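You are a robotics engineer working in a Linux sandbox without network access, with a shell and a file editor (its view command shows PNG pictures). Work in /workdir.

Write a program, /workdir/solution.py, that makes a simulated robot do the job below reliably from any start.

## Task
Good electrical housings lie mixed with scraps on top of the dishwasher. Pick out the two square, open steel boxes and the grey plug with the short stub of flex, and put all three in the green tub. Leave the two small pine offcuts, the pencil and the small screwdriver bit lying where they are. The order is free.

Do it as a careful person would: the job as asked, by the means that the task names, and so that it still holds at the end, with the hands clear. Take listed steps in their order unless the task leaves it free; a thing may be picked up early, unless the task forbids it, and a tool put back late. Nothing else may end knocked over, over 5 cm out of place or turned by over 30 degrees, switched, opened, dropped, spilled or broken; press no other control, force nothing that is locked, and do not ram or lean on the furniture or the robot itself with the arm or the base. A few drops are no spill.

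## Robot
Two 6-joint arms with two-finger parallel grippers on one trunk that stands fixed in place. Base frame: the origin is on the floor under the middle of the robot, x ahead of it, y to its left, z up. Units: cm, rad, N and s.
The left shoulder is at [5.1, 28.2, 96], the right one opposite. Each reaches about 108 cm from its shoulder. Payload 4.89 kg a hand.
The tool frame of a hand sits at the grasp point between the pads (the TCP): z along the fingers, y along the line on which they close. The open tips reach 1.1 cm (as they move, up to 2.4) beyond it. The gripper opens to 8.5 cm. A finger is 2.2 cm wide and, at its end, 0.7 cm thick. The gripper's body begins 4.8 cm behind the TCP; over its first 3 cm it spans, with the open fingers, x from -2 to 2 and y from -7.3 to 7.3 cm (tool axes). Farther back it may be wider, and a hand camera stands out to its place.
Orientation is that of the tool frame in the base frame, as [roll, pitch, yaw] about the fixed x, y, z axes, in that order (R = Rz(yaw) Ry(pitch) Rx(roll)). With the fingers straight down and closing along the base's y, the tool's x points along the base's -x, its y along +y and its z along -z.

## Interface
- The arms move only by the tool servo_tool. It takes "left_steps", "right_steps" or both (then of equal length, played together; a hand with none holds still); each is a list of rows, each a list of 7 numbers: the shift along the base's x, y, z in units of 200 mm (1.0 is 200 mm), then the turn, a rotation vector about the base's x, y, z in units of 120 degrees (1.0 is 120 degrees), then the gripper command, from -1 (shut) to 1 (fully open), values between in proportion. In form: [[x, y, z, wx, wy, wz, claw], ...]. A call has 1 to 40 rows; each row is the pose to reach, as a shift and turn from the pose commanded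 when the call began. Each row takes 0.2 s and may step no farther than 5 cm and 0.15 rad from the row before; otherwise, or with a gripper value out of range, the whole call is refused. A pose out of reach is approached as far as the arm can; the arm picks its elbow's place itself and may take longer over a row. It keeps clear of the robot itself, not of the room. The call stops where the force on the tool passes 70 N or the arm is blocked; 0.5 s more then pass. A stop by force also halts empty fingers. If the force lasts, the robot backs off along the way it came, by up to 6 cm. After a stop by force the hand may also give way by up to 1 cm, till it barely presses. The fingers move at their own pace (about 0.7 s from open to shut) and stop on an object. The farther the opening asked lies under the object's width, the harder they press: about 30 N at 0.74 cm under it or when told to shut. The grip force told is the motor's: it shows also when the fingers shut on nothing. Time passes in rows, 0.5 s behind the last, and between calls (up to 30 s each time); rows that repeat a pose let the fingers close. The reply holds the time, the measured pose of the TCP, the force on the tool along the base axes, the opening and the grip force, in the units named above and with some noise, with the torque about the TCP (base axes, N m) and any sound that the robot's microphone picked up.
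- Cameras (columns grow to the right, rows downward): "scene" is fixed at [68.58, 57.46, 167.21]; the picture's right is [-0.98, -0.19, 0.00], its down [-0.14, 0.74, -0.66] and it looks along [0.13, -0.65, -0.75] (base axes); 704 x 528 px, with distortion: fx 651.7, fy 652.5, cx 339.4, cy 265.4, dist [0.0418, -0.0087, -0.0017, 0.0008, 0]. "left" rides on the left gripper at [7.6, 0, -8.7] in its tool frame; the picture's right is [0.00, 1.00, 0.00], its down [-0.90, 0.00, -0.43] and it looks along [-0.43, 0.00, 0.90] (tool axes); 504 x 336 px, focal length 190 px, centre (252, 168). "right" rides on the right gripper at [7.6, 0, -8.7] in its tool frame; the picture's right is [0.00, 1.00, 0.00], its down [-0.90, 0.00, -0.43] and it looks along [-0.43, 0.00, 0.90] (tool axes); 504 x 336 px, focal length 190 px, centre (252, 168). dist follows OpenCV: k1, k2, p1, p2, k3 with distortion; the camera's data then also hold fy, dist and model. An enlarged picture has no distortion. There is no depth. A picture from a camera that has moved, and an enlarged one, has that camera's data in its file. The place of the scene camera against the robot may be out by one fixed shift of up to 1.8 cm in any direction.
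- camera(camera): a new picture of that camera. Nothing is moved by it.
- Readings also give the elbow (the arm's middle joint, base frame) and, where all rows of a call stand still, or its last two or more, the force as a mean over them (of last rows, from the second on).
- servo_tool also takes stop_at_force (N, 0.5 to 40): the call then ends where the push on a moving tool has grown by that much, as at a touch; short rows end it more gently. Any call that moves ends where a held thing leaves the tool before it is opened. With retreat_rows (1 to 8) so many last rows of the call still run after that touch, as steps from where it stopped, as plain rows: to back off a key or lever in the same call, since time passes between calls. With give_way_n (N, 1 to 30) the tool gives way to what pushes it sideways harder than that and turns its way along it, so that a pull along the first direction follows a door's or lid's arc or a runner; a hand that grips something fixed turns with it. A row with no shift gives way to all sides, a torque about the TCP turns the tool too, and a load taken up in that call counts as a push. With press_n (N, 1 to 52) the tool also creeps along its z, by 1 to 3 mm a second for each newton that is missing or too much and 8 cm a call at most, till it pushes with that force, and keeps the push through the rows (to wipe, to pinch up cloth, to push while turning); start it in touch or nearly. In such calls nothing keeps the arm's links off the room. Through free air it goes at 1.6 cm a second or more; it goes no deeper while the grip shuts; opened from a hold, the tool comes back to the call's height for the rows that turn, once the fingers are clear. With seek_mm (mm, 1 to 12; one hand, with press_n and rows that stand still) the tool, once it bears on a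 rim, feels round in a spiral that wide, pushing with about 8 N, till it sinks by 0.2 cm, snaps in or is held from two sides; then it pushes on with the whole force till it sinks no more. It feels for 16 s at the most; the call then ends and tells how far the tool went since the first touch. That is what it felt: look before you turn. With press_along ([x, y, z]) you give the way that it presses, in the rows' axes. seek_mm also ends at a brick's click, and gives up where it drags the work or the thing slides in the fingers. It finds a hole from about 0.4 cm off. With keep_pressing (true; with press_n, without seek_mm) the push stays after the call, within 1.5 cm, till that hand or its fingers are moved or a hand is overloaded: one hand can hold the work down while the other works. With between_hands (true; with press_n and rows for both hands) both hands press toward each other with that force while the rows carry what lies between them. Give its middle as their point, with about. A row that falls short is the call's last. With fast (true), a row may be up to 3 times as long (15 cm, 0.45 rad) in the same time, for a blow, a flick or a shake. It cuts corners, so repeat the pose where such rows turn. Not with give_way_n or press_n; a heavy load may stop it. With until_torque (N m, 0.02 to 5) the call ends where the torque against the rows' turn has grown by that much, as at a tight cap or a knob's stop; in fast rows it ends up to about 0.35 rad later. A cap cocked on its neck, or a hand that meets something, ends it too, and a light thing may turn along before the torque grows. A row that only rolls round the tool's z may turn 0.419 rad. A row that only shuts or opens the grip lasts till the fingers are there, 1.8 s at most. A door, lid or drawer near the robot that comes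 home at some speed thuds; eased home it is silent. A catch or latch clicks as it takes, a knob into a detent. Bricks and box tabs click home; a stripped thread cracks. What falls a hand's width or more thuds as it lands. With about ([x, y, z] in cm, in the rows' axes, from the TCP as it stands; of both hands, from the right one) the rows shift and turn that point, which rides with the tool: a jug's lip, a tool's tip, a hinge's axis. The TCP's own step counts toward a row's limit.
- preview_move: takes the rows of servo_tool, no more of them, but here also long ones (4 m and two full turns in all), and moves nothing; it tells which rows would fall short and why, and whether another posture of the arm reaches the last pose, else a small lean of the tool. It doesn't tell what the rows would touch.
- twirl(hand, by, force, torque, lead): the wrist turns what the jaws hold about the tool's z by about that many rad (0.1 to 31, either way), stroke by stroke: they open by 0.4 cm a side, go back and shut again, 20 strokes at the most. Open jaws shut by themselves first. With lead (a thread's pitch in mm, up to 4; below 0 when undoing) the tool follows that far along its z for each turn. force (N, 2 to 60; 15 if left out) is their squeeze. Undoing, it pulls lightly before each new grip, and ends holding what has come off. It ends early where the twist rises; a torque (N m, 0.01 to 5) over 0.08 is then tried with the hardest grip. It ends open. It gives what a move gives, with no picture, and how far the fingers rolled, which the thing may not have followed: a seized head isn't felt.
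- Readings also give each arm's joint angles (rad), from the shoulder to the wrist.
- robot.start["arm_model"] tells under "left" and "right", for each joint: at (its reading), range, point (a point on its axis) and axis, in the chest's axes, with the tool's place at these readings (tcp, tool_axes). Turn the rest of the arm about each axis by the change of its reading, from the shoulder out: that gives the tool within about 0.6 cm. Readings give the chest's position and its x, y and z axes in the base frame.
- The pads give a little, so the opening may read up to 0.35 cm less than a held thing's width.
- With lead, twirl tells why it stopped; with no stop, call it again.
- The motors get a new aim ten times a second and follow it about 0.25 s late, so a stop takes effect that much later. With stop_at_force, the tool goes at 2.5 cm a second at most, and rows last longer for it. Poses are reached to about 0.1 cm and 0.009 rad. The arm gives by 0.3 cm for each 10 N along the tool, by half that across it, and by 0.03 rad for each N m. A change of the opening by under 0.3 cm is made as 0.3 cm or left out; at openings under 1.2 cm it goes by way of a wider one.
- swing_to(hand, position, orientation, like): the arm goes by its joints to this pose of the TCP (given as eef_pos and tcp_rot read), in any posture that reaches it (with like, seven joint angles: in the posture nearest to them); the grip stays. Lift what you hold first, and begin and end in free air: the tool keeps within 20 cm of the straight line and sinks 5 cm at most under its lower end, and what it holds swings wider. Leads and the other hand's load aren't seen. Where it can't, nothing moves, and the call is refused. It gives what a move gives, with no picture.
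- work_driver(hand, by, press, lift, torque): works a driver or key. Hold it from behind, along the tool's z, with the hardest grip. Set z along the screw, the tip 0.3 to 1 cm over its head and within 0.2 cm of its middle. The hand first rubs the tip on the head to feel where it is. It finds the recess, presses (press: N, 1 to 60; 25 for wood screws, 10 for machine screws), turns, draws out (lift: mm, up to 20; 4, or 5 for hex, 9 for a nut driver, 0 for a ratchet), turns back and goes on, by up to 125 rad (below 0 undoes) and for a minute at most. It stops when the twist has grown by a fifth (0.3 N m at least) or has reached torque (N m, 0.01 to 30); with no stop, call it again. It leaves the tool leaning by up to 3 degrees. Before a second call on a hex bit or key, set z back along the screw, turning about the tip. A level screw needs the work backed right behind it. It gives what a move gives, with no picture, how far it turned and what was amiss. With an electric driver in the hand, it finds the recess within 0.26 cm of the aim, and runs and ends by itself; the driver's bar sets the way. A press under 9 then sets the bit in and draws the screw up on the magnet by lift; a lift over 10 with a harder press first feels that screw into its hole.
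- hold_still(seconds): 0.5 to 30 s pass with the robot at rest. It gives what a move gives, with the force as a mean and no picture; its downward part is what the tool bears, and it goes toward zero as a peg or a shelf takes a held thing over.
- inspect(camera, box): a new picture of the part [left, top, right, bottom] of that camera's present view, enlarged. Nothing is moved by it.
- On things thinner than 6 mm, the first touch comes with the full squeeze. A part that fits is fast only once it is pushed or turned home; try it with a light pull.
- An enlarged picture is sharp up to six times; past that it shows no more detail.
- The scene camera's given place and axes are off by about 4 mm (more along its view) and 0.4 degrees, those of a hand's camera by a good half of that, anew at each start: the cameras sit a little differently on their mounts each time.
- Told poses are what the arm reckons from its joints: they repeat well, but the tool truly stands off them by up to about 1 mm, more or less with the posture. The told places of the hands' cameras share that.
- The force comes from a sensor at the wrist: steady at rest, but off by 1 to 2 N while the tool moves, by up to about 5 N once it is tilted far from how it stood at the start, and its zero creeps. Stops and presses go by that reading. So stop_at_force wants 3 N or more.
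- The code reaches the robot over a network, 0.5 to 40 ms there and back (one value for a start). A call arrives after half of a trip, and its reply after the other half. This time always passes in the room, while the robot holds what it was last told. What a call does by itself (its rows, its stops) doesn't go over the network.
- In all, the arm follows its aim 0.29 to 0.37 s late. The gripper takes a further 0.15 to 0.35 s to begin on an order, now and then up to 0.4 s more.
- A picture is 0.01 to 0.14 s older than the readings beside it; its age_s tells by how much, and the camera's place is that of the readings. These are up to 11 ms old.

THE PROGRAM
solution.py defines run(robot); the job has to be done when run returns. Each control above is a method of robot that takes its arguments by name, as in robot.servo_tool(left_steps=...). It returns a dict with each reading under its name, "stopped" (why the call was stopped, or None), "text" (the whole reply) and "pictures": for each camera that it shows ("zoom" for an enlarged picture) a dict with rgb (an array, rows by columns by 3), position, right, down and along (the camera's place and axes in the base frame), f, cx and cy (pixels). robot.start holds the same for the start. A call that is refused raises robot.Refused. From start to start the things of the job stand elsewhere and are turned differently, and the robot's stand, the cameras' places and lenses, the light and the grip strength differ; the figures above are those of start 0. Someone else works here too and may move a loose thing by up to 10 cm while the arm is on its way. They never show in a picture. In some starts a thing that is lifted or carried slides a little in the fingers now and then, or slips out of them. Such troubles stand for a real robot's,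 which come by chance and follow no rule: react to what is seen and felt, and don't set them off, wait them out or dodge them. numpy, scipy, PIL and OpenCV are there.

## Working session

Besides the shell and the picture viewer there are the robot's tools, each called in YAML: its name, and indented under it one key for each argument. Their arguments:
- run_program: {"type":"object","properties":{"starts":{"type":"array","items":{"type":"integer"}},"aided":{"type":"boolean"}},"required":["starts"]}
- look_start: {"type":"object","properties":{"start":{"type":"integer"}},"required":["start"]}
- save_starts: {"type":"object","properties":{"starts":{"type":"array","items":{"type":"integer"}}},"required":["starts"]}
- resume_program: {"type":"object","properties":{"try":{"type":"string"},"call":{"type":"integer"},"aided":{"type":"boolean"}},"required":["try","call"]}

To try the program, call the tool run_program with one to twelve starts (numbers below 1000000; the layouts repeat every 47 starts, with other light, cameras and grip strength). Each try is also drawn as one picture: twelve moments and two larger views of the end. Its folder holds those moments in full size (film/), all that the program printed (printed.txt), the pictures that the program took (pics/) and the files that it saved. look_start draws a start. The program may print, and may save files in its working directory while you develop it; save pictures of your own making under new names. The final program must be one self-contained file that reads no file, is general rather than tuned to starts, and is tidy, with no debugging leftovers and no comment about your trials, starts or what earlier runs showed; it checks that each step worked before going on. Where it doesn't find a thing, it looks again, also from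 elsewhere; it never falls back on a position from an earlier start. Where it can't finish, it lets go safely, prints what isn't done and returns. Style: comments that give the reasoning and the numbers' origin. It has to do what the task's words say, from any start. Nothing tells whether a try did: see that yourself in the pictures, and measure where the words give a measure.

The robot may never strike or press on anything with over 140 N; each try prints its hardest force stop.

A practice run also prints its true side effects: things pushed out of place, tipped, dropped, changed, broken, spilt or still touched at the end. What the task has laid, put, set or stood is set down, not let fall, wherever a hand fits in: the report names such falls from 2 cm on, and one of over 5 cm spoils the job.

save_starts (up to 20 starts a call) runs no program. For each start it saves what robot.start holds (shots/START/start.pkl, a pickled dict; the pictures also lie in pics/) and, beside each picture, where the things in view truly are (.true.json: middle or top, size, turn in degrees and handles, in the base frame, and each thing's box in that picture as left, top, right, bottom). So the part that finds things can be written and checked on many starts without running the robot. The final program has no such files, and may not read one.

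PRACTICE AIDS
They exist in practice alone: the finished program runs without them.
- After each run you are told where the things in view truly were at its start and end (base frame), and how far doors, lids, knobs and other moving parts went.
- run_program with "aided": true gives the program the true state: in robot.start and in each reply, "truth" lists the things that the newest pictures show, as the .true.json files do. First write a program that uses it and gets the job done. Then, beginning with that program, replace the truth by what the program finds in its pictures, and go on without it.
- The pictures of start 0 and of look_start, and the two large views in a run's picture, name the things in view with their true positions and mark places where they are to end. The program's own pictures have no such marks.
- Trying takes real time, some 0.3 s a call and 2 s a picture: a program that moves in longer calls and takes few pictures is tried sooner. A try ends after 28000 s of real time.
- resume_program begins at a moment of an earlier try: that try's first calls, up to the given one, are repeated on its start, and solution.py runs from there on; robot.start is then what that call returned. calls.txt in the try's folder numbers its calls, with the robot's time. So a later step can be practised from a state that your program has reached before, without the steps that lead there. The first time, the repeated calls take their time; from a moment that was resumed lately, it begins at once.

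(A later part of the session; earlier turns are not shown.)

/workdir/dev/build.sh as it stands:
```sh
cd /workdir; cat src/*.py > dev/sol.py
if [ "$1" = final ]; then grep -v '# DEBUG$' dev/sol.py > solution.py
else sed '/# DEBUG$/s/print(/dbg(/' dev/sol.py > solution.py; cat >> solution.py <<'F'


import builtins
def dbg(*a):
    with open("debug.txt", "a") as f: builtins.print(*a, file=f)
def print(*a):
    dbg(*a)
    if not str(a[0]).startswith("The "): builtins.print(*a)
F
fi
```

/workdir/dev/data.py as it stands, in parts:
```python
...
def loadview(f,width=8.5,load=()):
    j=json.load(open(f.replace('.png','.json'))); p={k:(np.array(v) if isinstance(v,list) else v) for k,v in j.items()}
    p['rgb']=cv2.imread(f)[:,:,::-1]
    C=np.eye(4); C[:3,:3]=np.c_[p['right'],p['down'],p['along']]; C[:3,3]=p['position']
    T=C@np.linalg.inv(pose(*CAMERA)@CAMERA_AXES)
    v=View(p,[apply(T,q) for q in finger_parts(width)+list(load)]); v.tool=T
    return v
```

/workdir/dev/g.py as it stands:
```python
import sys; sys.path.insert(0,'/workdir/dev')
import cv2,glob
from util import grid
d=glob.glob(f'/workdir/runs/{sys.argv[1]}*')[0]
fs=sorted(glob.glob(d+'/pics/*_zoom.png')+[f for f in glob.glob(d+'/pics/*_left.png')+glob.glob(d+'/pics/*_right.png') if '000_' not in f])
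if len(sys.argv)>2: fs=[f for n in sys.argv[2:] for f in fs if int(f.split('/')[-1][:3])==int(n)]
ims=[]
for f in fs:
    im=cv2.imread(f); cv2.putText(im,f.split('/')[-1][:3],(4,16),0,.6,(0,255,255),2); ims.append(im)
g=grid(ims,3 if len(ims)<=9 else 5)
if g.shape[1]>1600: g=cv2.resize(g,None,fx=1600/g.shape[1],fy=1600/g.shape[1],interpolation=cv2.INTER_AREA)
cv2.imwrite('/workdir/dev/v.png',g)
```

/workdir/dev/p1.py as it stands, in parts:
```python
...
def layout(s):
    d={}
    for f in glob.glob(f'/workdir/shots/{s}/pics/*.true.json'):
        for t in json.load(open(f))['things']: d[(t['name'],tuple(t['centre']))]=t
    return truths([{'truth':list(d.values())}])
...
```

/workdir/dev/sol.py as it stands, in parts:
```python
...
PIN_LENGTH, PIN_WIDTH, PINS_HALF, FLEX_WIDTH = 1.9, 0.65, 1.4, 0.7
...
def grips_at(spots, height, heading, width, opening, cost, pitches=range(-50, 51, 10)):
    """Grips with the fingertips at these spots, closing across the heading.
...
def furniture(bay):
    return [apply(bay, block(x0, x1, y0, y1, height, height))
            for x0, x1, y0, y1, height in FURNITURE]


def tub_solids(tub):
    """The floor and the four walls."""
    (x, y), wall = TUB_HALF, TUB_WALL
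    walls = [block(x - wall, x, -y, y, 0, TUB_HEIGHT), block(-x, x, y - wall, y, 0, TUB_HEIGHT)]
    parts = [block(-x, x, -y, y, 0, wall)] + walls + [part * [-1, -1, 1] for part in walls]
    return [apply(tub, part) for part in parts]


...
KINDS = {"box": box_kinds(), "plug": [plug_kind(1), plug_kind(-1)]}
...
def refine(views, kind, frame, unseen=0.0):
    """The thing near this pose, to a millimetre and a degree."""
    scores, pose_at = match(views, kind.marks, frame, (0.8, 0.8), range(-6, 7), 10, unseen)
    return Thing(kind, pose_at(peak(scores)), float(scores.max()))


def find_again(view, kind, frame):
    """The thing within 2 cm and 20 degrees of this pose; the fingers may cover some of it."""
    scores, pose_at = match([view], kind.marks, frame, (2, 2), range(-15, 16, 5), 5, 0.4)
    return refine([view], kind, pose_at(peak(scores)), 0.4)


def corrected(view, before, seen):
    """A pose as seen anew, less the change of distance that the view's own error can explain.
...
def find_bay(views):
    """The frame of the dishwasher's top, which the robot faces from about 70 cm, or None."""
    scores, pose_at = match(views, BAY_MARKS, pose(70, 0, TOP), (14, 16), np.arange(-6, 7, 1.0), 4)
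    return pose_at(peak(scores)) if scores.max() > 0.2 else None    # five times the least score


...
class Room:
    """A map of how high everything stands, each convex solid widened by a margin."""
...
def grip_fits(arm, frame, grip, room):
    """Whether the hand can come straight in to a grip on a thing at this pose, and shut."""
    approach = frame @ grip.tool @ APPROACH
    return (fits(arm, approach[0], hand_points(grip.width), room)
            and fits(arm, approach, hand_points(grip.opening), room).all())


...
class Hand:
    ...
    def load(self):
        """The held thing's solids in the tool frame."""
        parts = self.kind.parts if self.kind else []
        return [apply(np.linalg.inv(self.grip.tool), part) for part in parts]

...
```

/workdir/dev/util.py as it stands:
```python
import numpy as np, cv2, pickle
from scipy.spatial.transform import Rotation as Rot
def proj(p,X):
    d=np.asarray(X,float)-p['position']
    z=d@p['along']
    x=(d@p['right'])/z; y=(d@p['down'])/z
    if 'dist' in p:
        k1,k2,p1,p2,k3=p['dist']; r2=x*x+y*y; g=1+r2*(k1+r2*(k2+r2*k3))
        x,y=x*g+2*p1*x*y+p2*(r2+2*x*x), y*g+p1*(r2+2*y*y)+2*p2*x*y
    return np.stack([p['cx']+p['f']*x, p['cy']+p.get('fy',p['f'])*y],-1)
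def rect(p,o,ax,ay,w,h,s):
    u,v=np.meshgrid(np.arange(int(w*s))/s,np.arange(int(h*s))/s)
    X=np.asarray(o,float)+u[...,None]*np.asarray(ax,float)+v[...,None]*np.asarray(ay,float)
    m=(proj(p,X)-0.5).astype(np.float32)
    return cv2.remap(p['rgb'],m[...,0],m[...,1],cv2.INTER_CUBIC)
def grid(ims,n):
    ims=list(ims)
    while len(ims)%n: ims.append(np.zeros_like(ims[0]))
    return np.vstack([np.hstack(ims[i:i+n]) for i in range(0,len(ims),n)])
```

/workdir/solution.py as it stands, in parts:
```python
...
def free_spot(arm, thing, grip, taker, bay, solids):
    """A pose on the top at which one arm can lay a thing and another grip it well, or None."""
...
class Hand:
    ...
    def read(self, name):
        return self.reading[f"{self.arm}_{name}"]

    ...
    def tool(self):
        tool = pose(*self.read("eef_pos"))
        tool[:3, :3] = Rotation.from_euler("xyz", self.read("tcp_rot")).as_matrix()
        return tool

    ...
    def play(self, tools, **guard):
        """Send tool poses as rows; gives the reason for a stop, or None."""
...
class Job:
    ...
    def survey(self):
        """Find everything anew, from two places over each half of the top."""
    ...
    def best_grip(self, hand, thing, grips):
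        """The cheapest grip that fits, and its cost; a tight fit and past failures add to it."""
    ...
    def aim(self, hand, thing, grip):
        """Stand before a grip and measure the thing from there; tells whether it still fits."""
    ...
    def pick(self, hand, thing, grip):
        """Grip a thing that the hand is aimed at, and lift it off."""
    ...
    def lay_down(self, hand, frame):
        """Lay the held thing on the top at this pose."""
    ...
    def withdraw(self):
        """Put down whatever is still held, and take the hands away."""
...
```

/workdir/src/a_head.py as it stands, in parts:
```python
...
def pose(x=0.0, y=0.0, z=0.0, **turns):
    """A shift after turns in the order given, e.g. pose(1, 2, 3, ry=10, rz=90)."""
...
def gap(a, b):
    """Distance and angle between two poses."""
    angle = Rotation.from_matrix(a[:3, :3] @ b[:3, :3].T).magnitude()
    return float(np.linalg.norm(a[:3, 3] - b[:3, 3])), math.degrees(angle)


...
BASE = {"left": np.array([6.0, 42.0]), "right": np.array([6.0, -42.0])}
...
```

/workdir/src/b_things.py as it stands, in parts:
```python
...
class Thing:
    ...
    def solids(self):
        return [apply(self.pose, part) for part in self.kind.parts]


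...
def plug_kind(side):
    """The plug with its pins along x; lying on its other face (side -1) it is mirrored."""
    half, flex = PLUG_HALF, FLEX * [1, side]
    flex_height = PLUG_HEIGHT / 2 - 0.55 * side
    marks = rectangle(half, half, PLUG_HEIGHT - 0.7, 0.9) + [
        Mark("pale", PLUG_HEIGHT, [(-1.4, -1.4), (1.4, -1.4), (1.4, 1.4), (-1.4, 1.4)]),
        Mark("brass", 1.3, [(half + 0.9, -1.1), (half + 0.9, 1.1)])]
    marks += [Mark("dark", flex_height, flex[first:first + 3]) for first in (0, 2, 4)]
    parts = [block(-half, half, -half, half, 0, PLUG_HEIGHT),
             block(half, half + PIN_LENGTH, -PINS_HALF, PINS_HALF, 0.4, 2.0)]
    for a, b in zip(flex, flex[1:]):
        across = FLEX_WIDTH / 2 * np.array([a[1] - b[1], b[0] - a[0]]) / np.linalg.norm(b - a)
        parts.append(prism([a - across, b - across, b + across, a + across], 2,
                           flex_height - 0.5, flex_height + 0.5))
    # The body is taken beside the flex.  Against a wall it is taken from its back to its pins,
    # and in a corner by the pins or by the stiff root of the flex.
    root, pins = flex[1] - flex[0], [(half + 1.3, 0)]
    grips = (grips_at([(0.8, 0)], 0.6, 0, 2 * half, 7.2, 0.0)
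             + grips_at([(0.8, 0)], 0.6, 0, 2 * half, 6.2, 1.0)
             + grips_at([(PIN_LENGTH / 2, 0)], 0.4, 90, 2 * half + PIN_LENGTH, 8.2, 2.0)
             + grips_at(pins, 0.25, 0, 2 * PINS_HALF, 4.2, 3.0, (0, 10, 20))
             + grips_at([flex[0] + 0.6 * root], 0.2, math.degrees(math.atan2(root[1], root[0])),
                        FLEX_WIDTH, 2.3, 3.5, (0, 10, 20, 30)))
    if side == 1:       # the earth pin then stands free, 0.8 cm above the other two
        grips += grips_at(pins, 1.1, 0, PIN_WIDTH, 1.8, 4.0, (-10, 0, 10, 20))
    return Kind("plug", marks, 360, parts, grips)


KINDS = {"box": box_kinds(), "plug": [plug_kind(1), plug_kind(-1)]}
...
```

run_program:
  starts: [470,471,472,473,474,475,476,477,478,479,480,481]

```text
start 470: the program ran to its end; ended at 251 s after 96 calls; force stops 0; side effects: none; picture: runs/042_start470/film.png
truly, at the start (base frame, cm): single steel back box middle [85.0, 13.4, 82.9], turned 98.0 degrees; green tub middle [102.1, 16.9, 88.4], turned -7.0 degrees; single steel back box middle [93.4, -11.8, 82.9], turned 93.0 degrees; plug with a flex stub middle [81.3, -15.1, 82.4], turned 146.0 degrees
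truly, at the end (base frame, cm): single steel back box middle [105.6, 16.2, 83.3], turned -97.0 degrees; green tub middle [102.1, 16.9, 88.4], turned -7.0 degrees; single steel back box middle [98.1, 16.5, 84.9], turned -97.0 degrees; plug with a flex stub middle [103.2, 15.9, 88.3], turned -80.0 degrees
truly, parts that move: built-in dishwasher program dial turns from 0 (shut) to 240 (open) degrees: 0 at the start, 0 to 0 on the way, 0 at the end; built-in dishwasher door turns from 0 (shut) to 88 (open) degrees: -0 at the start, -0 to -0 on the way, -0 at the end; top peninsula drawer slides from 0 (shut) to 400 (open) mm: 0 at the start, 0 to 0 on the way, 0 at the end
The box is in the tub.
The box is in the tub.
The plug is in the tub.
Both boxes and the plug are in the tub.

start 471: the program ran to its end; ended at 226 s after 86 calls; force stops 0; side effects: none; picture: runs/042_start471/film.png
truly, at the start (base frame, cm): single steel back box middle [76.1, 11.7, 82.9], turned 22.0 degrees; green tub middle [93.1, 10.0, 88.4], turned 91.0 degrees; single steel back box middle [86.1, -19.7, 82.9], turned 101.0 degrees; plug with a flex stub middle [76.2, -21.5, 82.4], turned 10.0 degrees; pine offcut middle [71.0, -2.4, 81.9], turned 60.0 degrees
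truly, at the end (base frame, cm): single steel back box middle [93.2, 5.7, 83.3], turned 2.0 degrees; green tub middle [93.1, 10.0, 88.4], turned 91.0 degrees; single steel back box middle [92.8, 12.8, 85.0], turned -178.0 degrees; plug with a flex stub middle [92.9, 7.0, 87.7], turned 18.0 degrees
truly, parts that move: built-in dishwasher program dial turns from 0 (shut) to 240 (open) degrees: 0 at the start, 0 to 0 on the way, 0 at the end
The box is in the tub.
The box is in the tub.
The plug is in the tub.
Both boxes and the plug are in the tub.

start 472: the program ran to its end; ended at 237 s after 87 calls; force stops 0; side effects: none; picture: runs/042_start472/film.png
truly, at the start (base frame, cm): single steel back box middle [78.2, 21.2, 82.9], turned 21.0 degrees; green tub middle [99.7, 15.9, 88.4], turned 29.0 degrees; single steel back box middle [99.2, -13.2, 82.9], turned -13.0 degrees; plug with a flex stub middle [71.4, -12.3, 82.4], turned -147.0 degrees
truly, at the end (base frame, cm): single steel back box middle [103.1, 17.5, 83.3], turned -66.0 degrees; green tub middle [99.7, 15.9, 88.4], turned 29.0 degrees; single steel back box middle [95.6, 15.4, 83.3], turned -65.0 degrees; plug with a flex stub middle [99.1, 15.6, 86.2], turned -56.0 degrees
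truly, parts that move: built-in dishwasher program dial turns from 0 (shut) to 240 (open) degrees: 0 at the start, 0 to 0 on the way, 0 at the end
The box is in the tub.
The box is in the tub.
The plug is in the tub.
Both boxes and the plug are in the tub.

start 473: the program ran to its end; ended at 280 s after 104 calls; force stops 0; side effects: none; picture: runs/042_start473/film.png
truly, at the start (base frame, cm): single steel back box middle [74.9, 24.1, 82.9], turned -125.0 degrees; green tub middle [91.9, 15.2, 88.4], turned -82.0 degrees; single steel back box middle [91.1, -20.0, 82.9], turned -167.0 degrees; plug with a flex stub middle [73.5, -17.8, 82.4], turned 5.0 degrees
truly, at the end (base frame, cm): single steel back box middle [91.8, 10.9, 83.3], turned -172.0 degrees; green tub middle [91.9, 15.2, 88.4], turned -82.0 degrees; single steel back box middle [91.1, 18.4, 83.3], turned 8.0 degrees; plug with a flex stub middle [91.3, 17.1, 86.3], turned -166.0 degrees
truly, parts that move: built-in dishwasher program dial turns from 0 (shut) to 240 (open) degrees: 0 at the start, 0 to 0 on the way, 0 at the end; top peninsula drawer slides from 0 (shut) to 400 (open) mm: 0 at the start, 0 to 0 on the way, 0 at the end
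The box is in the tub.
Looking again, as the fingers met something on the way to the box.
The box is in the tub.
The plug is in the tub.
Both boxes and the plug are in the tub.

start 474: the program ran to its end; ended at 286 s after 109 calls; force stops 0; side effects: none; picture: runs/042_start474/film.png
truly, at the start (base frame, cm): single steel back box middle [85.9, 15.6, 82.9], turned 160.0 degrees; green tub middle [104.1, 16.8, 88.4], turned 174.0 degrees; single steel back box middle [94.2, -13.3, 82.9], turned -177.0 degrees; plug with a flex stub middle [79.1, -17.1, 82.4], turned -21.0 degrees
truly, at the end (base frame, cm): single steel back box middle [107.6, 15.9, 83.3], turned -98.0 degrees; green tub middle [104.1, 16.8, 88.4], turned 174.0 degrees; single steel back box middle [107.4, 16.8, 86.8], turned 81.0 degrees; plug with a flex stub middle [105.8, 17.4, 89.7], turned -96.0 degrees
truly, parts that move: built-in dishwasher program dial turns from 0 (shut) to 240 (open) degrees: 0 at the start, 0 to 0 on the way, 0 at the end
The box is in the tub.
Looking again, as the fingers did not close on the box as planned.
The box is in the tub.
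The plug is in the tub.
Both boxes and the plug are in the tub.

start 475: the program ran to its end; ended at 318 s after 121 calls; force stops 0; side effects: none; picture: runs/042_start475/film.png
truly, at the start (base frame, cm): single steel back box middle [72.4, 16.2, 82.9], turned -9.0 degrees; green tub middle [88.6, 13.3, 88.4], turned 146.0 degrees; single steel back box middle [92.1, -23.5, 82.9], turned -75.0 degrees; plug with a flex stub middle [72.8, -24.5, 82.4], turned 85.0 degrees
truly, at the end (base frame, cm): single steel back box middle [85.3, 16.1, 83.3], turned -125.0 degrees; green tub middle [88.6, 13.3, 88.4], turned 146.0 degrees; single steel back box middle [91.0, 11.0, 83.3], turned -125.0 degrees; plug with a flex stub middle [87.0, 13.8, 86.3], turned -105.0 degrees
truly, parts that move: built-in dishwasher program dial turns from 0 (shut) to 240 (open) degrees: 0 at the start, 0 to 0 on the way, 0 at the end; top peninsula drawer slides from 0 (shut) to 400 (open) mm: 0 at the start, 0 to 0 on the way, 0 at the end; built-in dishwasher door turns from 0 (shut) to 88 (open) degrees: -0 at the start, -0 to -0 on the way, -0 at the end
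The box is in the tub.
The box is in the tub.
Looking again, as no hand could grip the plug where it lay.
The plug is in the tub.
Both boxes and the plug are in the tub.

start 476: the program ran to its end; ended at 275 s after 106 calls; force stops 0; side effects: none; picture: runs/042_start476/film.png
truly, at the start (base frame, cm): single steel back box middle [80.3, 24.9, 82.9], turned -146.0 degrees; green tub middle [101.4, 19.7, 88.4], turned 26.0 degrees; single steel back box middle [91.1, -15.7, 82.9], turned -131.0 degrees; plug with a flex stub middle [74.3, -12.1, 82.4], turned 43.0 degrees
truly, at the end (base frame, cm): single steel back box middle [104.3, 21.7, 83.3], turned 116.0 degrees; green tub middle [101.3, 19.6, 88.4], turned 26.0 degrees; single steel back box middle [97.6, 18.1, 84.9], turned 116.0 degrees; plug with a flex stub middle [101.0, 20.6, 88.4], turned -62.0 degrees
truly, parts that move: built-in dishwasher program dial turns from 0 (shut) to 240 (open) degrees: 0 at the start, 0 to 0 on the way, 0 at the end; top peninsula drawer slides from 0 (shut) to 400 (open) mm: 0 at the start, 0 to 0 on the way, 0 at the end
The box is in the tub.
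Looking again, as the fingers did not close on the box as planned.
The box is in the tub.
The plug is in the tub.
Both boxes and the plug are in the tub.

start 477: the program ran to its end; ended at 235 s after 90 calls; force stops 0; side effects: none; picture: runs/042_start477/film.png
truly, at the start (base frame, cm): single steel back box middle [76.2, 20.2, 82.9], turned -94.0 degrees; green tub middle [98.4, 12.8, 88.4], turned 16.0 degrees; single steel back box middle [84.0, -15.6, 82.9], turned -5.0 degrees; plug with a flex stub middle [71.6, -24.2, 82.4], turned 17.0 degrees
truly, at the end (base frame, cm): single steel back box middle [102.2, 13.6, 83.3], turned 105.0 degrees; green tub middle [98.4, 12.8, 88.4], turned 16.0 degrees; single steel back box middle [102.0, 12.7, 86.8], turned -70.0 degrees; plug with a flex stub middle [97.1, 12.2, 89.7], turned -75.0 degrees
truly, parts that move: built-in dishwasher program dial turns from 0 (shut) to 240 (open) degrees: 0 at the start, 0 to 0 on the way, 0 at the end; top peninsula drawer slides from 0 (shut) to 400 (open) mm: 0 at the start, 0 to 0 on the way, 0 at the end; built-in dishwasher door turns from 0 (shut) to 88 (open) degrees: -0 at the start, -0 to -0 on the way, -0 at the end
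The box is in the tub.
The box is in the tub.
The plug is in the tub.
Both boxes and the plug are in the tub.

start 478: the program ran to its end; ended at 248 s after 98 calls; force stops 0; side effects: none; picture: runs/042_start478/film.png
truly, at the start (base frame, cm): single steel back box middle [81.0, 6.7, 82.9], turned 5.0 degrees; green tub middle [95.0, 16.3, 88.4], turned 0.0 degrees; single steel back box middle [89.5, -9.6, 82.9], turned 177.0 degrees; plug with a flex stub middle [80.5, -26.6, 82.4], turned 97.0 degrees
truly, at the end (base frame, cm): single steel back box middle [99.4, 16.6, 83.3], turned -90.0 degrees; green tub middle [95.1, 16.3, 88.4], turned 0.0 degrees; single steel back box middle [91.5, 16.4, 83.3], turned 92.0 degrees; plug with a flex stub middle [96.2, 17.0, 86.6], turned -99.0 degrees
truly, parts that move: built-in dishwasher program dial turns from 0 (shut) to 240 (open) degrees: 0 at the start, 0 to 0 on the way, 0 at the end; top peninsula drawer slides from 0 (shut) to 400 (open) mm: 0 at the start, 0 to 0 on the way, 0 at the end; built-in dishwasher door turns from 0 (shut) to 88 (open) degrees: -0 at the start, -0 to -0 on the way, -0 at the end
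The box is in the tub.
The box is in the tub.
Looking again, as the plug slipped from the left hand.
The plug is in the tub.
Both boxes and the plug are in the tub.

start 479: the program ran to its end; ended at 252 s after 97 calls; force stops 0; side effects: none; picture: runs/042_start479/film.png
truly, at the start (base frame, cm): single steel back box middle [72.0, 13.3, 82.9], turned -41.0 degrees; green tub middle [87.2, 11.7, 88.4], turned -98.0 degrees; single steel back box middle [88.7, -26.1, 82.9], turned 77.0 degrees; plug with a flex stub middle [74.9, -15.1, 82.4], turned -157.0 degrees
truly, at the end (base frame, cm): single steel back box middle [85.8, 0.4, 83.3], turned -8.0 degrees; green tub middle [87.1, 4.5, 88.4], turned -98.0 degrees; single steel back box middle [87.8, 8.3, 83.3], turned 168.0 degrees; plug with a flex stub middle [87.4, 2.8, 87.6], turned 129.0 degrees
truly, parts that move: built-in dishwasher program dial turns from 0 (shut) to 240 (open) degrees: 0 at the start, 0 to 0 on the way, 0 at the end; top peninsula drawer slides from 0 (shut) to 400 (open) mm: 0 at the start, 0 to 0 on the way, 0 at the end
Looking again, as the tub seems to have been moved.
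The box is in the tub.
The box is in the tub.
The plug is in the tub.
Both boxes and the plug are in the tub.

start 480: the program ran to its end; ended at 226 s after 87 calls; force stops 0; side effects: none; picture: runs/042_start480/film.png
truly, at the start (base frame, cm): single steel back box middle [76.4, 20.5, 82.9], turned -94.0 degrees; green tub middle [90.5, 12.9, 88.4], turned 94.0 degrees; single steel back box middle [95.9, -22.1, 82.9], turned 112.0 degrees; plug with a flex stub middle [76.9, -14.1, 82.4], turned 113.0 degrees
truly, at the end (base frame, cm): single steel back box middle [90.0, 17.2, 83.3], turned 4.0 degrees; green tub middle [90.5, 12.9, 88.4], turned 94.0 degrees; single steel back box middle [90.4, 10.0, 85.0], turned -176.0 degrees; plug with a flex stub middle [90.0, 10.6, 89.0], turned -160.0 degrees
truly, parts that move: built-in dishwasher program dial turns from 0 (shut) to 240 (open) degrees: 0 at the start, 0 to 0 on the way, 0 at the end; top peninsula drawer slides from 0 (shut) to 400 (open) mm: 0 at the start, 0 to 0 on the way, 0 at the end; built-in dishwasher door turns from 0 (shut) to 88 (open) degrees: -0 at the start, -0 to -0 on the way, -0 at the end
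The box is in the tub.
The box is in the tub.
The plug is in the tub.
Both boxes and the plug are in the tub.

start 481: the program ran to its end; ended at 290 s after 113 calls; force stops 0; side effects: none; picture: runs/042_start481/film.png
truly, at the start (base frame, cm): single steel back box middle [94.2, 14.5, 82.9], turned 108.0 degrees; green tub middle [92.9, -0.5, 88.4], turned -3.0 degrees; single steel back box middle [94.5, -26.7, 82.9], turned 104.0 degrees; plug with a flex stub middle [76.2, -25.2, 82.4], turned -14.0 degrees
truly, at the end (base frame, cm): single steel back box middle [92.8, -1.1, 86.8], turned -94.0 degrees; green tub middle [92.9, -0.5, 88.4], turned -3.0 degrees; single steel back box middle [95.5, -1.3, 83.3], turned -92.0 degrees; plug with a flex stub middle [91.2, 0.2, 89.7], turned -104.0 degrees
truly, parts that move: built-in dishwasher program dial turns from 0 (shut) to 240 (open) degrees: 0 at the start, 0 to 0 on the way, 0 at the end; top peninsula drawer slides from 0 (shut) to 400 (open) mm: 0 at the start, 0 to 0 on the way, 0 at the end
The box is in the tub.
Looking again, as the box slipped from the left hand.
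Looking again, as the box slipped from the left hand.
The box is in the tub.
The plug is in the tub.
Both boxes and the plug are in the tub.
```

```bash
cd /workdir; for s in 473 474 475 476; do OMP_NUM_THREADS=1 python dev/g.py 042_start$s; cp dev/v.png dev/v$s.png; done
```

```text
(no output)
```

View /workdir/dev/v475.png

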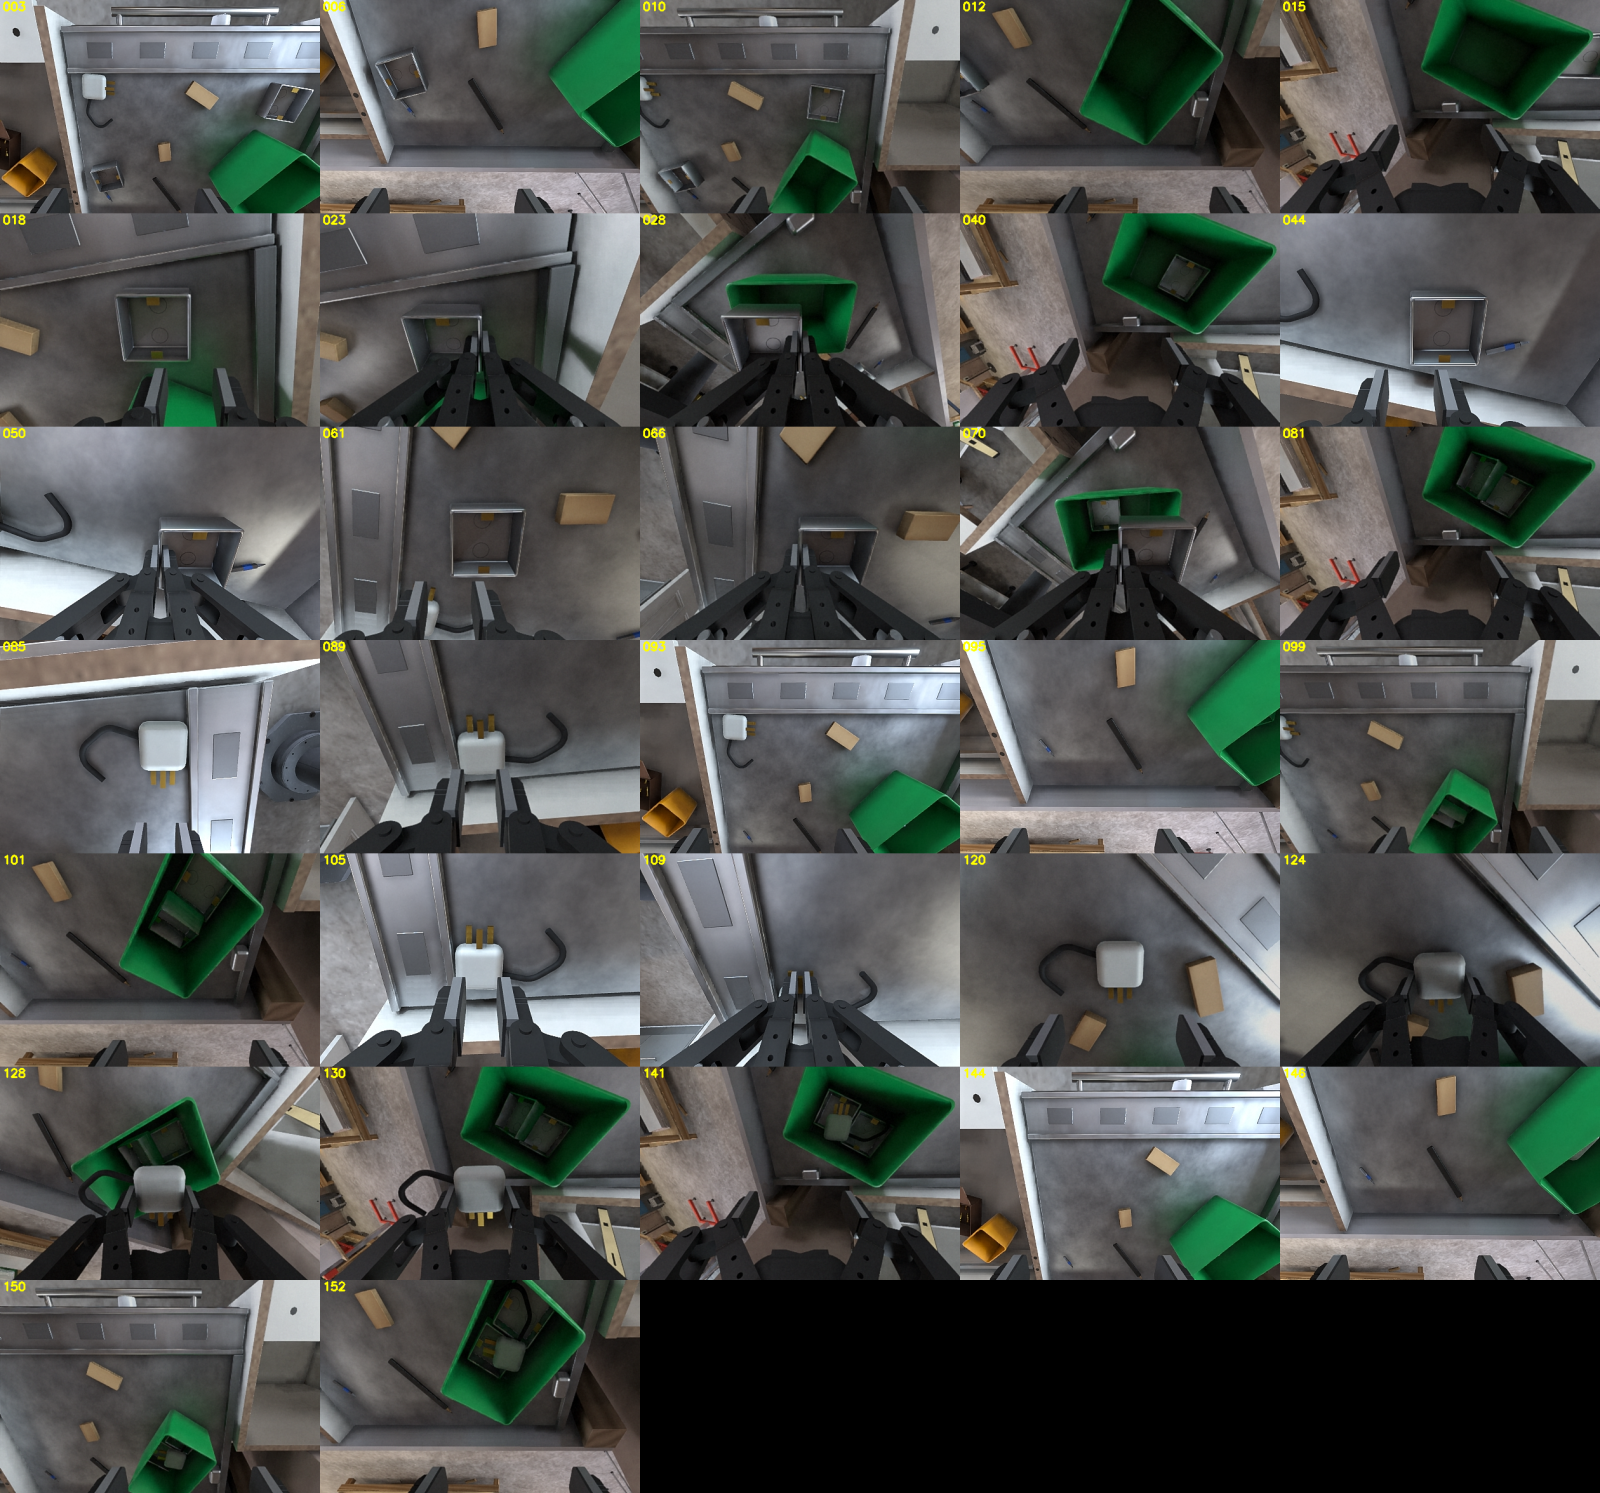

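View /workdir/dev/v474.png

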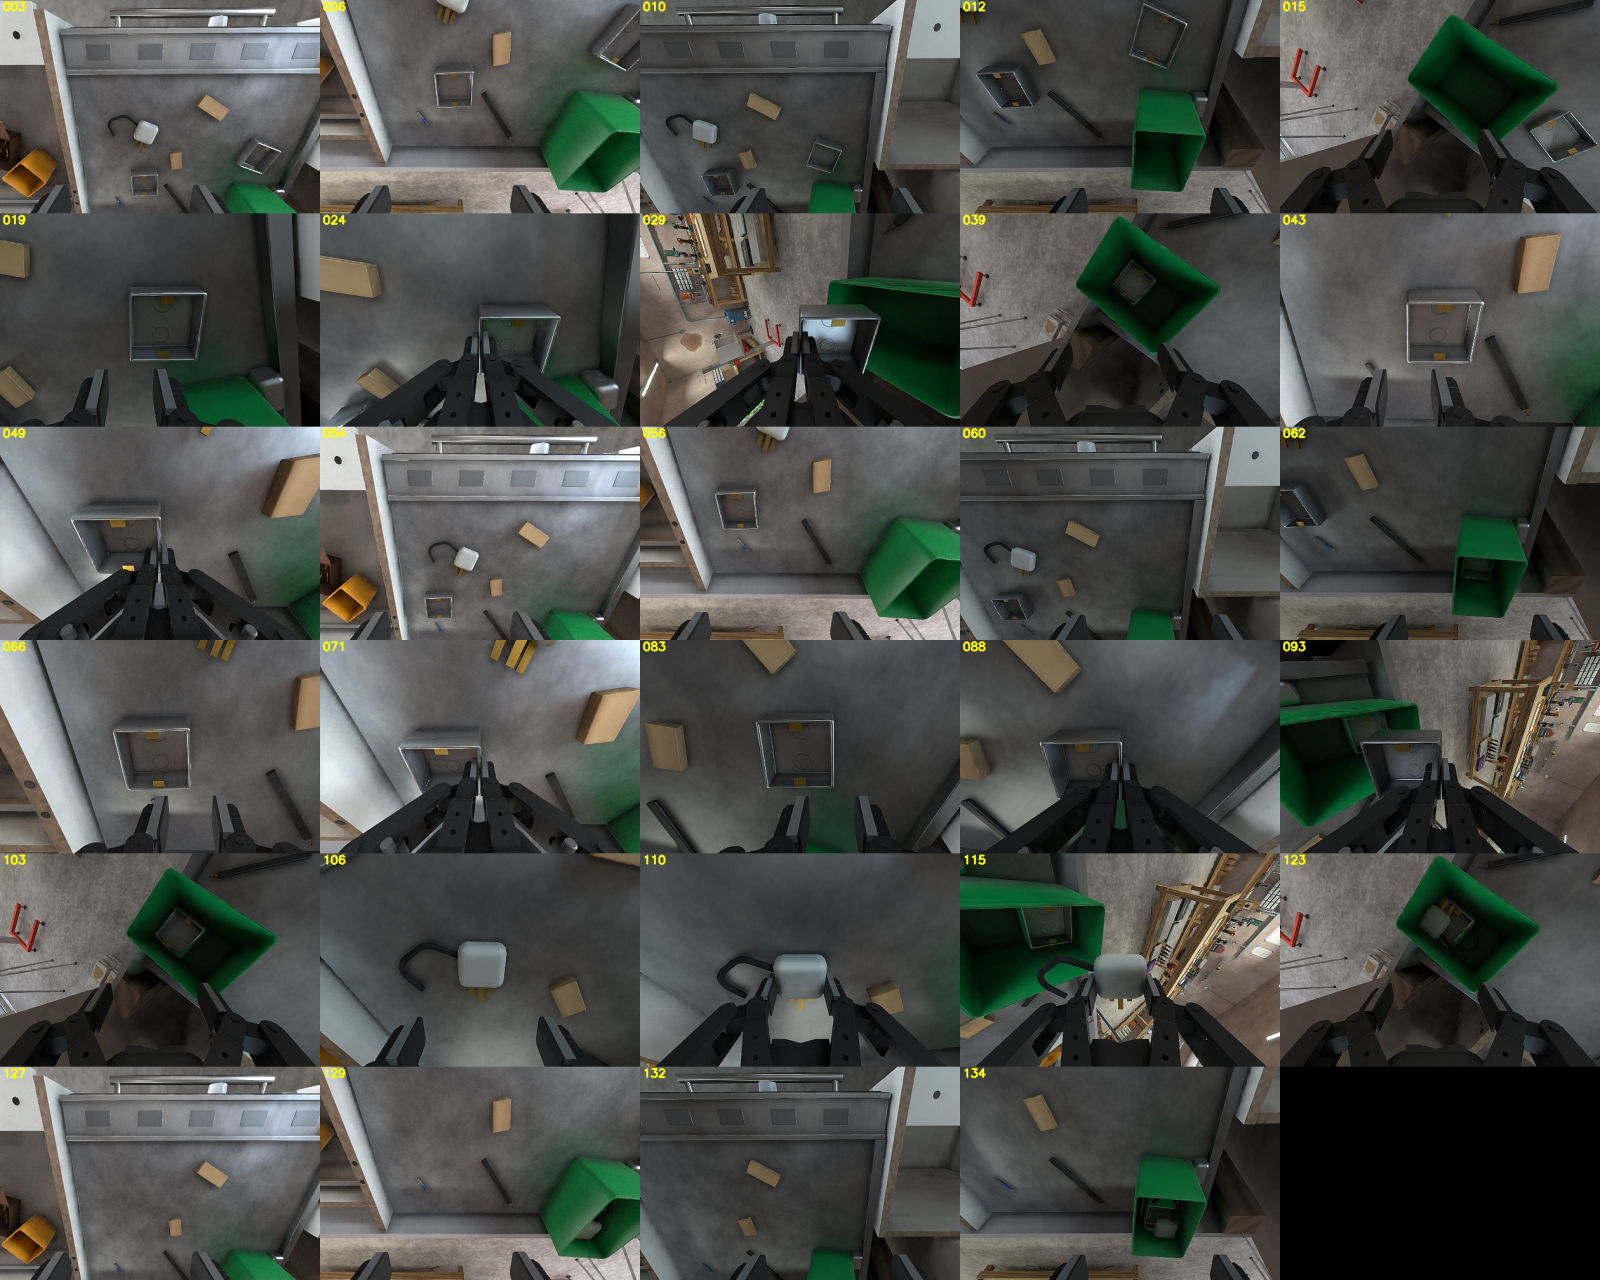

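```bash
cd /workdir/dev; cat > r8.py <<'E'
from p1 import *
bays=pickle.load(open('bays47.pkl','rb'))
rng=np.random.default_rng(0)
for s in range(int(sys.argv[1]),47,2):
    tr=layout(s); tub=tr['tub'][0]; out=[]
    for name in ('box','plug'):
      for f in tr[name]:
        k=KINDS[name][0]; gs=sorted(k.grips,key=lambda g:g.cost); costs=[]
        for it in range(12):
            room=Room(furniture(pose(*rng.normal(0,.25,2))@bays[s])+tub_solids(tub),.1)
            T=pose(*rng.normal(0,.25,2))@f@pose(rz=rng.normal(0,1.5))
            costs.append(next((g.cost for g in gs for a in BASE if grip_fits(a,T,g,room)),99))
        if max(costs)>2.6: out.append((name,np.round(f[:2,3]).tolist(),sorted(costs)))
    if out: print(s,out,flush=True)
E
export OMP_NUM_THREADS=1; (timeout 560 python r8.py 0 > n0.txt 2>&1 &  timeout 560 python r8.py 1 > n1.txt 2>&1; wait); cat n0.txt n1.txt
cat > r9.py <<'E'
from p1 import *
d='/workdir/runs/042_start475/pics/'; k=KINDS['plug'][0]; f=layout(5)['plug'][0]; tub=layout(5)['tub'][0]
V=[loadview(d+n+'_zoom.png') for n in ('003','006','010','012')]; bay=find_bay(V); print('bay',np.round(bay[:2,3],2),gap(bay,pose())[1])
def show(n,T,sc):
    room=Room(furniture(bay)+tub_solids(tub),.1)
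    print(n,np.round(T[:2,3],2),round(np.degrees(np.arctan2(T[1,0],T[0,0]))),round(sc,2),sorted({(a[0],g.cost,g.width) for g in k.grips for a in BASE if grip_fits(a,T,g,room)}))
show('truth',f,1); t=refine(V,k,f); show('survey',t.pose,t.score); P=t.pose
for n,w in (('085',2.3),('089',1.8)):
    v=loadview(d+n+'_zoom.png',w); t=find_again(v,k,P); P=corrected(v,P,t.pose); show(n,P,t.score)
V=[loadview(d+n+'_zoom.png') for n in ('093','095','099','101')]; t=refine(V,k,f); show('survey',t.pose,t.score); P=t.pose
v=loadview(d+'105_zoom.png',1.8); t=find_again(v,k,P); P=corrected(v,P,t.pose); show(105,P,t.score)
E
python r9.py
```

```text
16 [('box', [106.0, -8.0], [3.0, 3.0, 3.0, 3.0, 3.0, 3.0, 3.0, 3.0, 3.0, 3.0, 3.0, 3.0]), ('plug', [70.0, -22.0], [4.0, 4.0, 4.0, 4.0, 4.0, 4.0, 4.0, 4.0, 4.0, 4.0, 99, 99])]
5 [('plug', [69.0, -25.0], [2.0, 2.5, 2.5, 3.0, 3.0, 4.0, 4.0, 4.0, 4.0, 4.0, 4.0, 99])]
27 [('plug', [77.0, -26.0], [0.0, 0.0, 0.0, 0.5, 1.0, 1.0, 1.0, 2.0, 3.0, 3.0, 3.0, 3.0])]
45 [('plug', [72.0, -21.0], [3.0, 3.0, 3.0, 3.0, 3.5, 3.5, 3.5, 3.5, 3.5, 3.5, 3.5, 3.5])]
bay [67.   -1.25] 0.0
truth [ 69.18 -25.14] 85 1 [('l', 4.5, 0.65), ('l', 5.0, 0.65), ('r', 4.5, 0.65), ('r', 5.0, 0.65)]
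survey [ 69.4  -24.96] 85 0.84 [('l', 4.5, 0.65), ('l', 5.0, 0.65), ('r', 4.0, 0.65), ('r', 4.5, 0.65), ('r', 5.0, 0.65)]
085 [ 69.08 -25.16] 83 0.9 [('l', 4.5, 0.65), ('l', 5.0, 0.65), ('r', 4.5, 0.65), ('r', 5.0, 0.65)]
089 [ 69.18 -25.17] 88 0.75 []
survey [ 69.39 -25.05] 86 0.85 [('l', 4.5, 0.65), ('l', 5.0, 0.65), ('r', 4.0, 0.65), ('r', 4.5, 0.65), ('r', 5.0, 0.65)]
105 [ 69.38 -25.26] 86 0.67 [('l', 4.5, 0.65), ('l', 5.0, 0.65), ('r', 4.0, 0.65), ('r', 4.5, 0.65), ('r', 5.0, 0.65)]
```

```bash
cd /workdir; cat > dev/r10.py <<'E'
from p1 import *
bays=pickle.load(open('bays47.pkl','rb')); k=KINDS['plug'][0]; h=2.5
extra={'offearth':grips_at([(h+1.3,.3),(h+1.3,-.3)],1.1,0,PIN_WIDTH,1.8,4.5,(-10,0,10,20)),
       'offpins':grips_at([(h+1.3,.3),(h+1.3,-.3)],.25,0,2.8,4.2,3.5,(0,10,20)),
       'earth30':grips_at([(h+1.3,0)],1.1,0,PIN_WIDTH,1.8,4.5,(30,)),
       'earthhigh':grips_at([(h+1.3,0)],1.4,0,PIN_WIDTH,1.8,4.5,(-10,0,10,20))}
for s in map(int,sys.argv[1:]):
    rng=np.random.default_rng(0); tr=layout(s); tub=tr['tub'][0]; f=tr['plug'][0]; c=collections.Counter()
    for it in range(150):
        room=Room(furniture(pose(*rng.normal(0,.25,2))@bays[s])+tub_solids(tub),.1); T=pose(*rng.normal(0,.25,2))@f@pose(rz=rng.normal(0,1.5))
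        if any(grip_fits(a,T,g,room) for g in k.grips[::-1] for a in BASE): continue
        c['none']+=1; got=[n for n,G in extra.items() if any(grip_fits(a,T,g,room) for g in G for a in BASE)]; c.update(got); c['still']+=not got
    print(s,dict(c))
E
cd dev; export OMP_NUM_THREADS=1; (python r10.py 5 & python r10.py 16; wait); python g.py 042_start473 40 43 44 45 46 47 48 49 50 51 52 53 54 55 56 57 58 59 60 61 62 63 64 65 66 67 68 69 70; cp v.png v473.png; python g.py 042_start476 $(seq 38 75); cp v.png v476.png
```

```text
5 {'none': 4, 'offearth': 3, 'earthhigh': 1, 'still': 1}
16 {'none': 7, 'offearth': 5, 'earthhigh': 4, 'still': 2}
```

View /workdir/dev/v473.png

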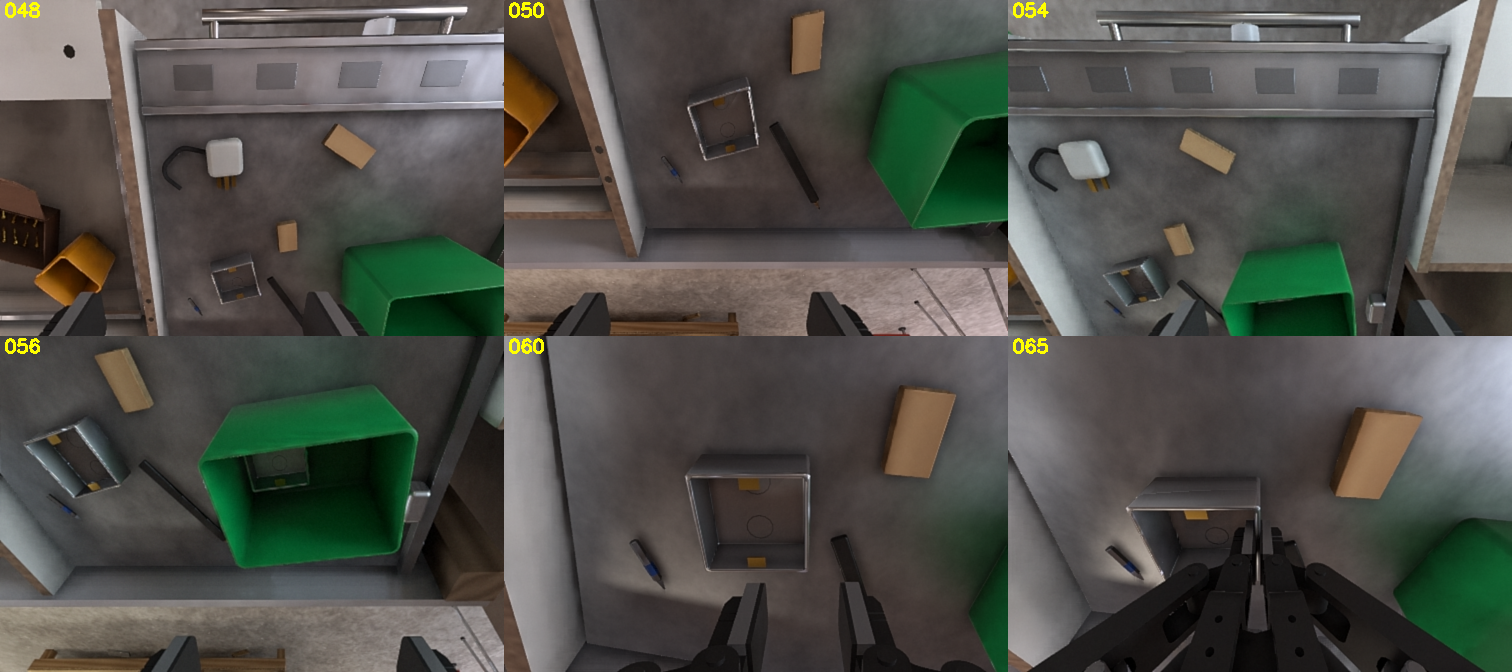

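View /workdir/dev/v476.png

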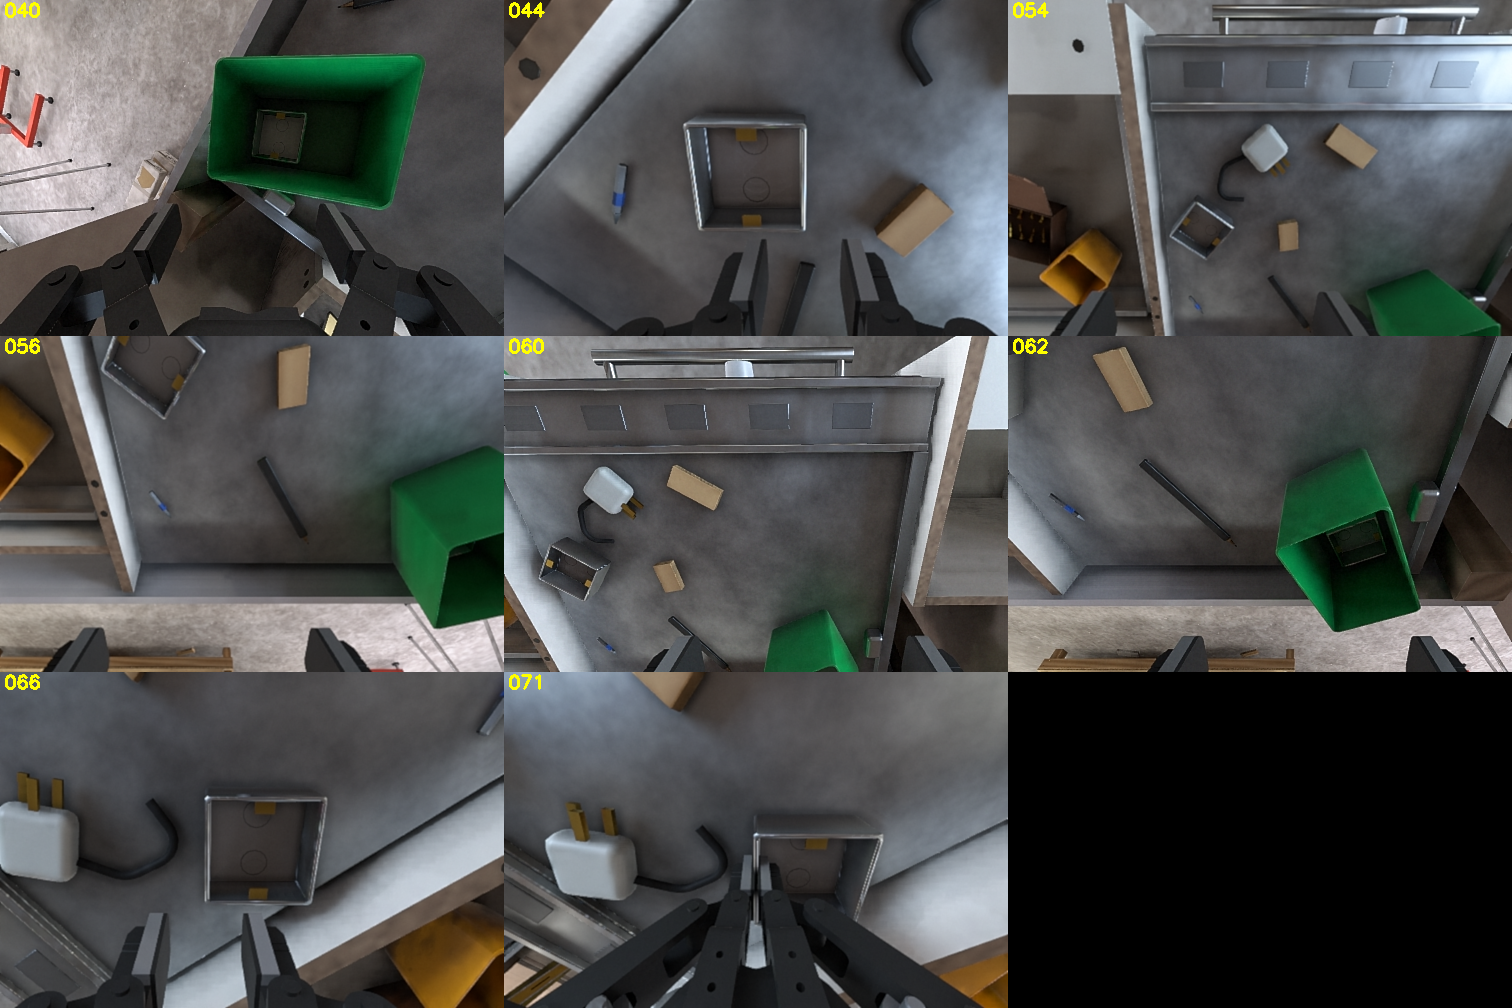

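```bash
cd /workdir; python - <<'E'
def sub(f,a,b):
    s=open(f).read(); assert s.count(a)==1,(f,a,s.count(a)); open(f,'w').write(s.replace(a,b))
sub('src/b_things.py','''    if side == 1:       # the earth pin then stands free, 0.8 cm above the other two
        grips += grips_at(pins, 1.1, 0, PIN_WIDTH, 1.8, 4.0, (-10, 0, 10, 20))
''','''    if side == 1:       # the earth pin then stands free, 0.8 cm above the other two
        # As a last resort the fingers come down off centre, by half of their play.
        for spots, cost in ((pins, 4.0), (np.add(pins, [(0, -0.3), (0, 0.3)]), 8.0)):
            grips += grips_at(spots, 1.1, 0, PIN_WIDTH, 1.8, cost, (-10, 0, 10, 20))
''')
E
bash dev/build.sh; cat > dev/x6.py <<'E'


def run(robot):
    job = Job(robot)
    for attempt in range(3):
        try:
            job.survey()
            plug = next(t for t in job.things if t.kind.name == "plug")
            hand = job.hands[0]
            grip, cost = job.best_grip(hand, plug, [g for g in plug.kind.grips if g.cost >= 8])
            print("grip", cost, np.round(grip.tool[:3, 3], 1))
            if job.aim(hand, plug, grip):
                job.pick(hand, plug, grip)
                spot = free_spot(hand.arm, plug, grip, "left", job.bay, job.solids(but=plug) + job.scraps)
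                job.lay_down(hand, spot)
                print("laid at", np.round(spot[:2, 3], 1))
                break
        except Setback as e:
            print("setback", e)
    job.withdraw()
E
cat dev/x6.py >> solution.py
```

```text
(no output)
```

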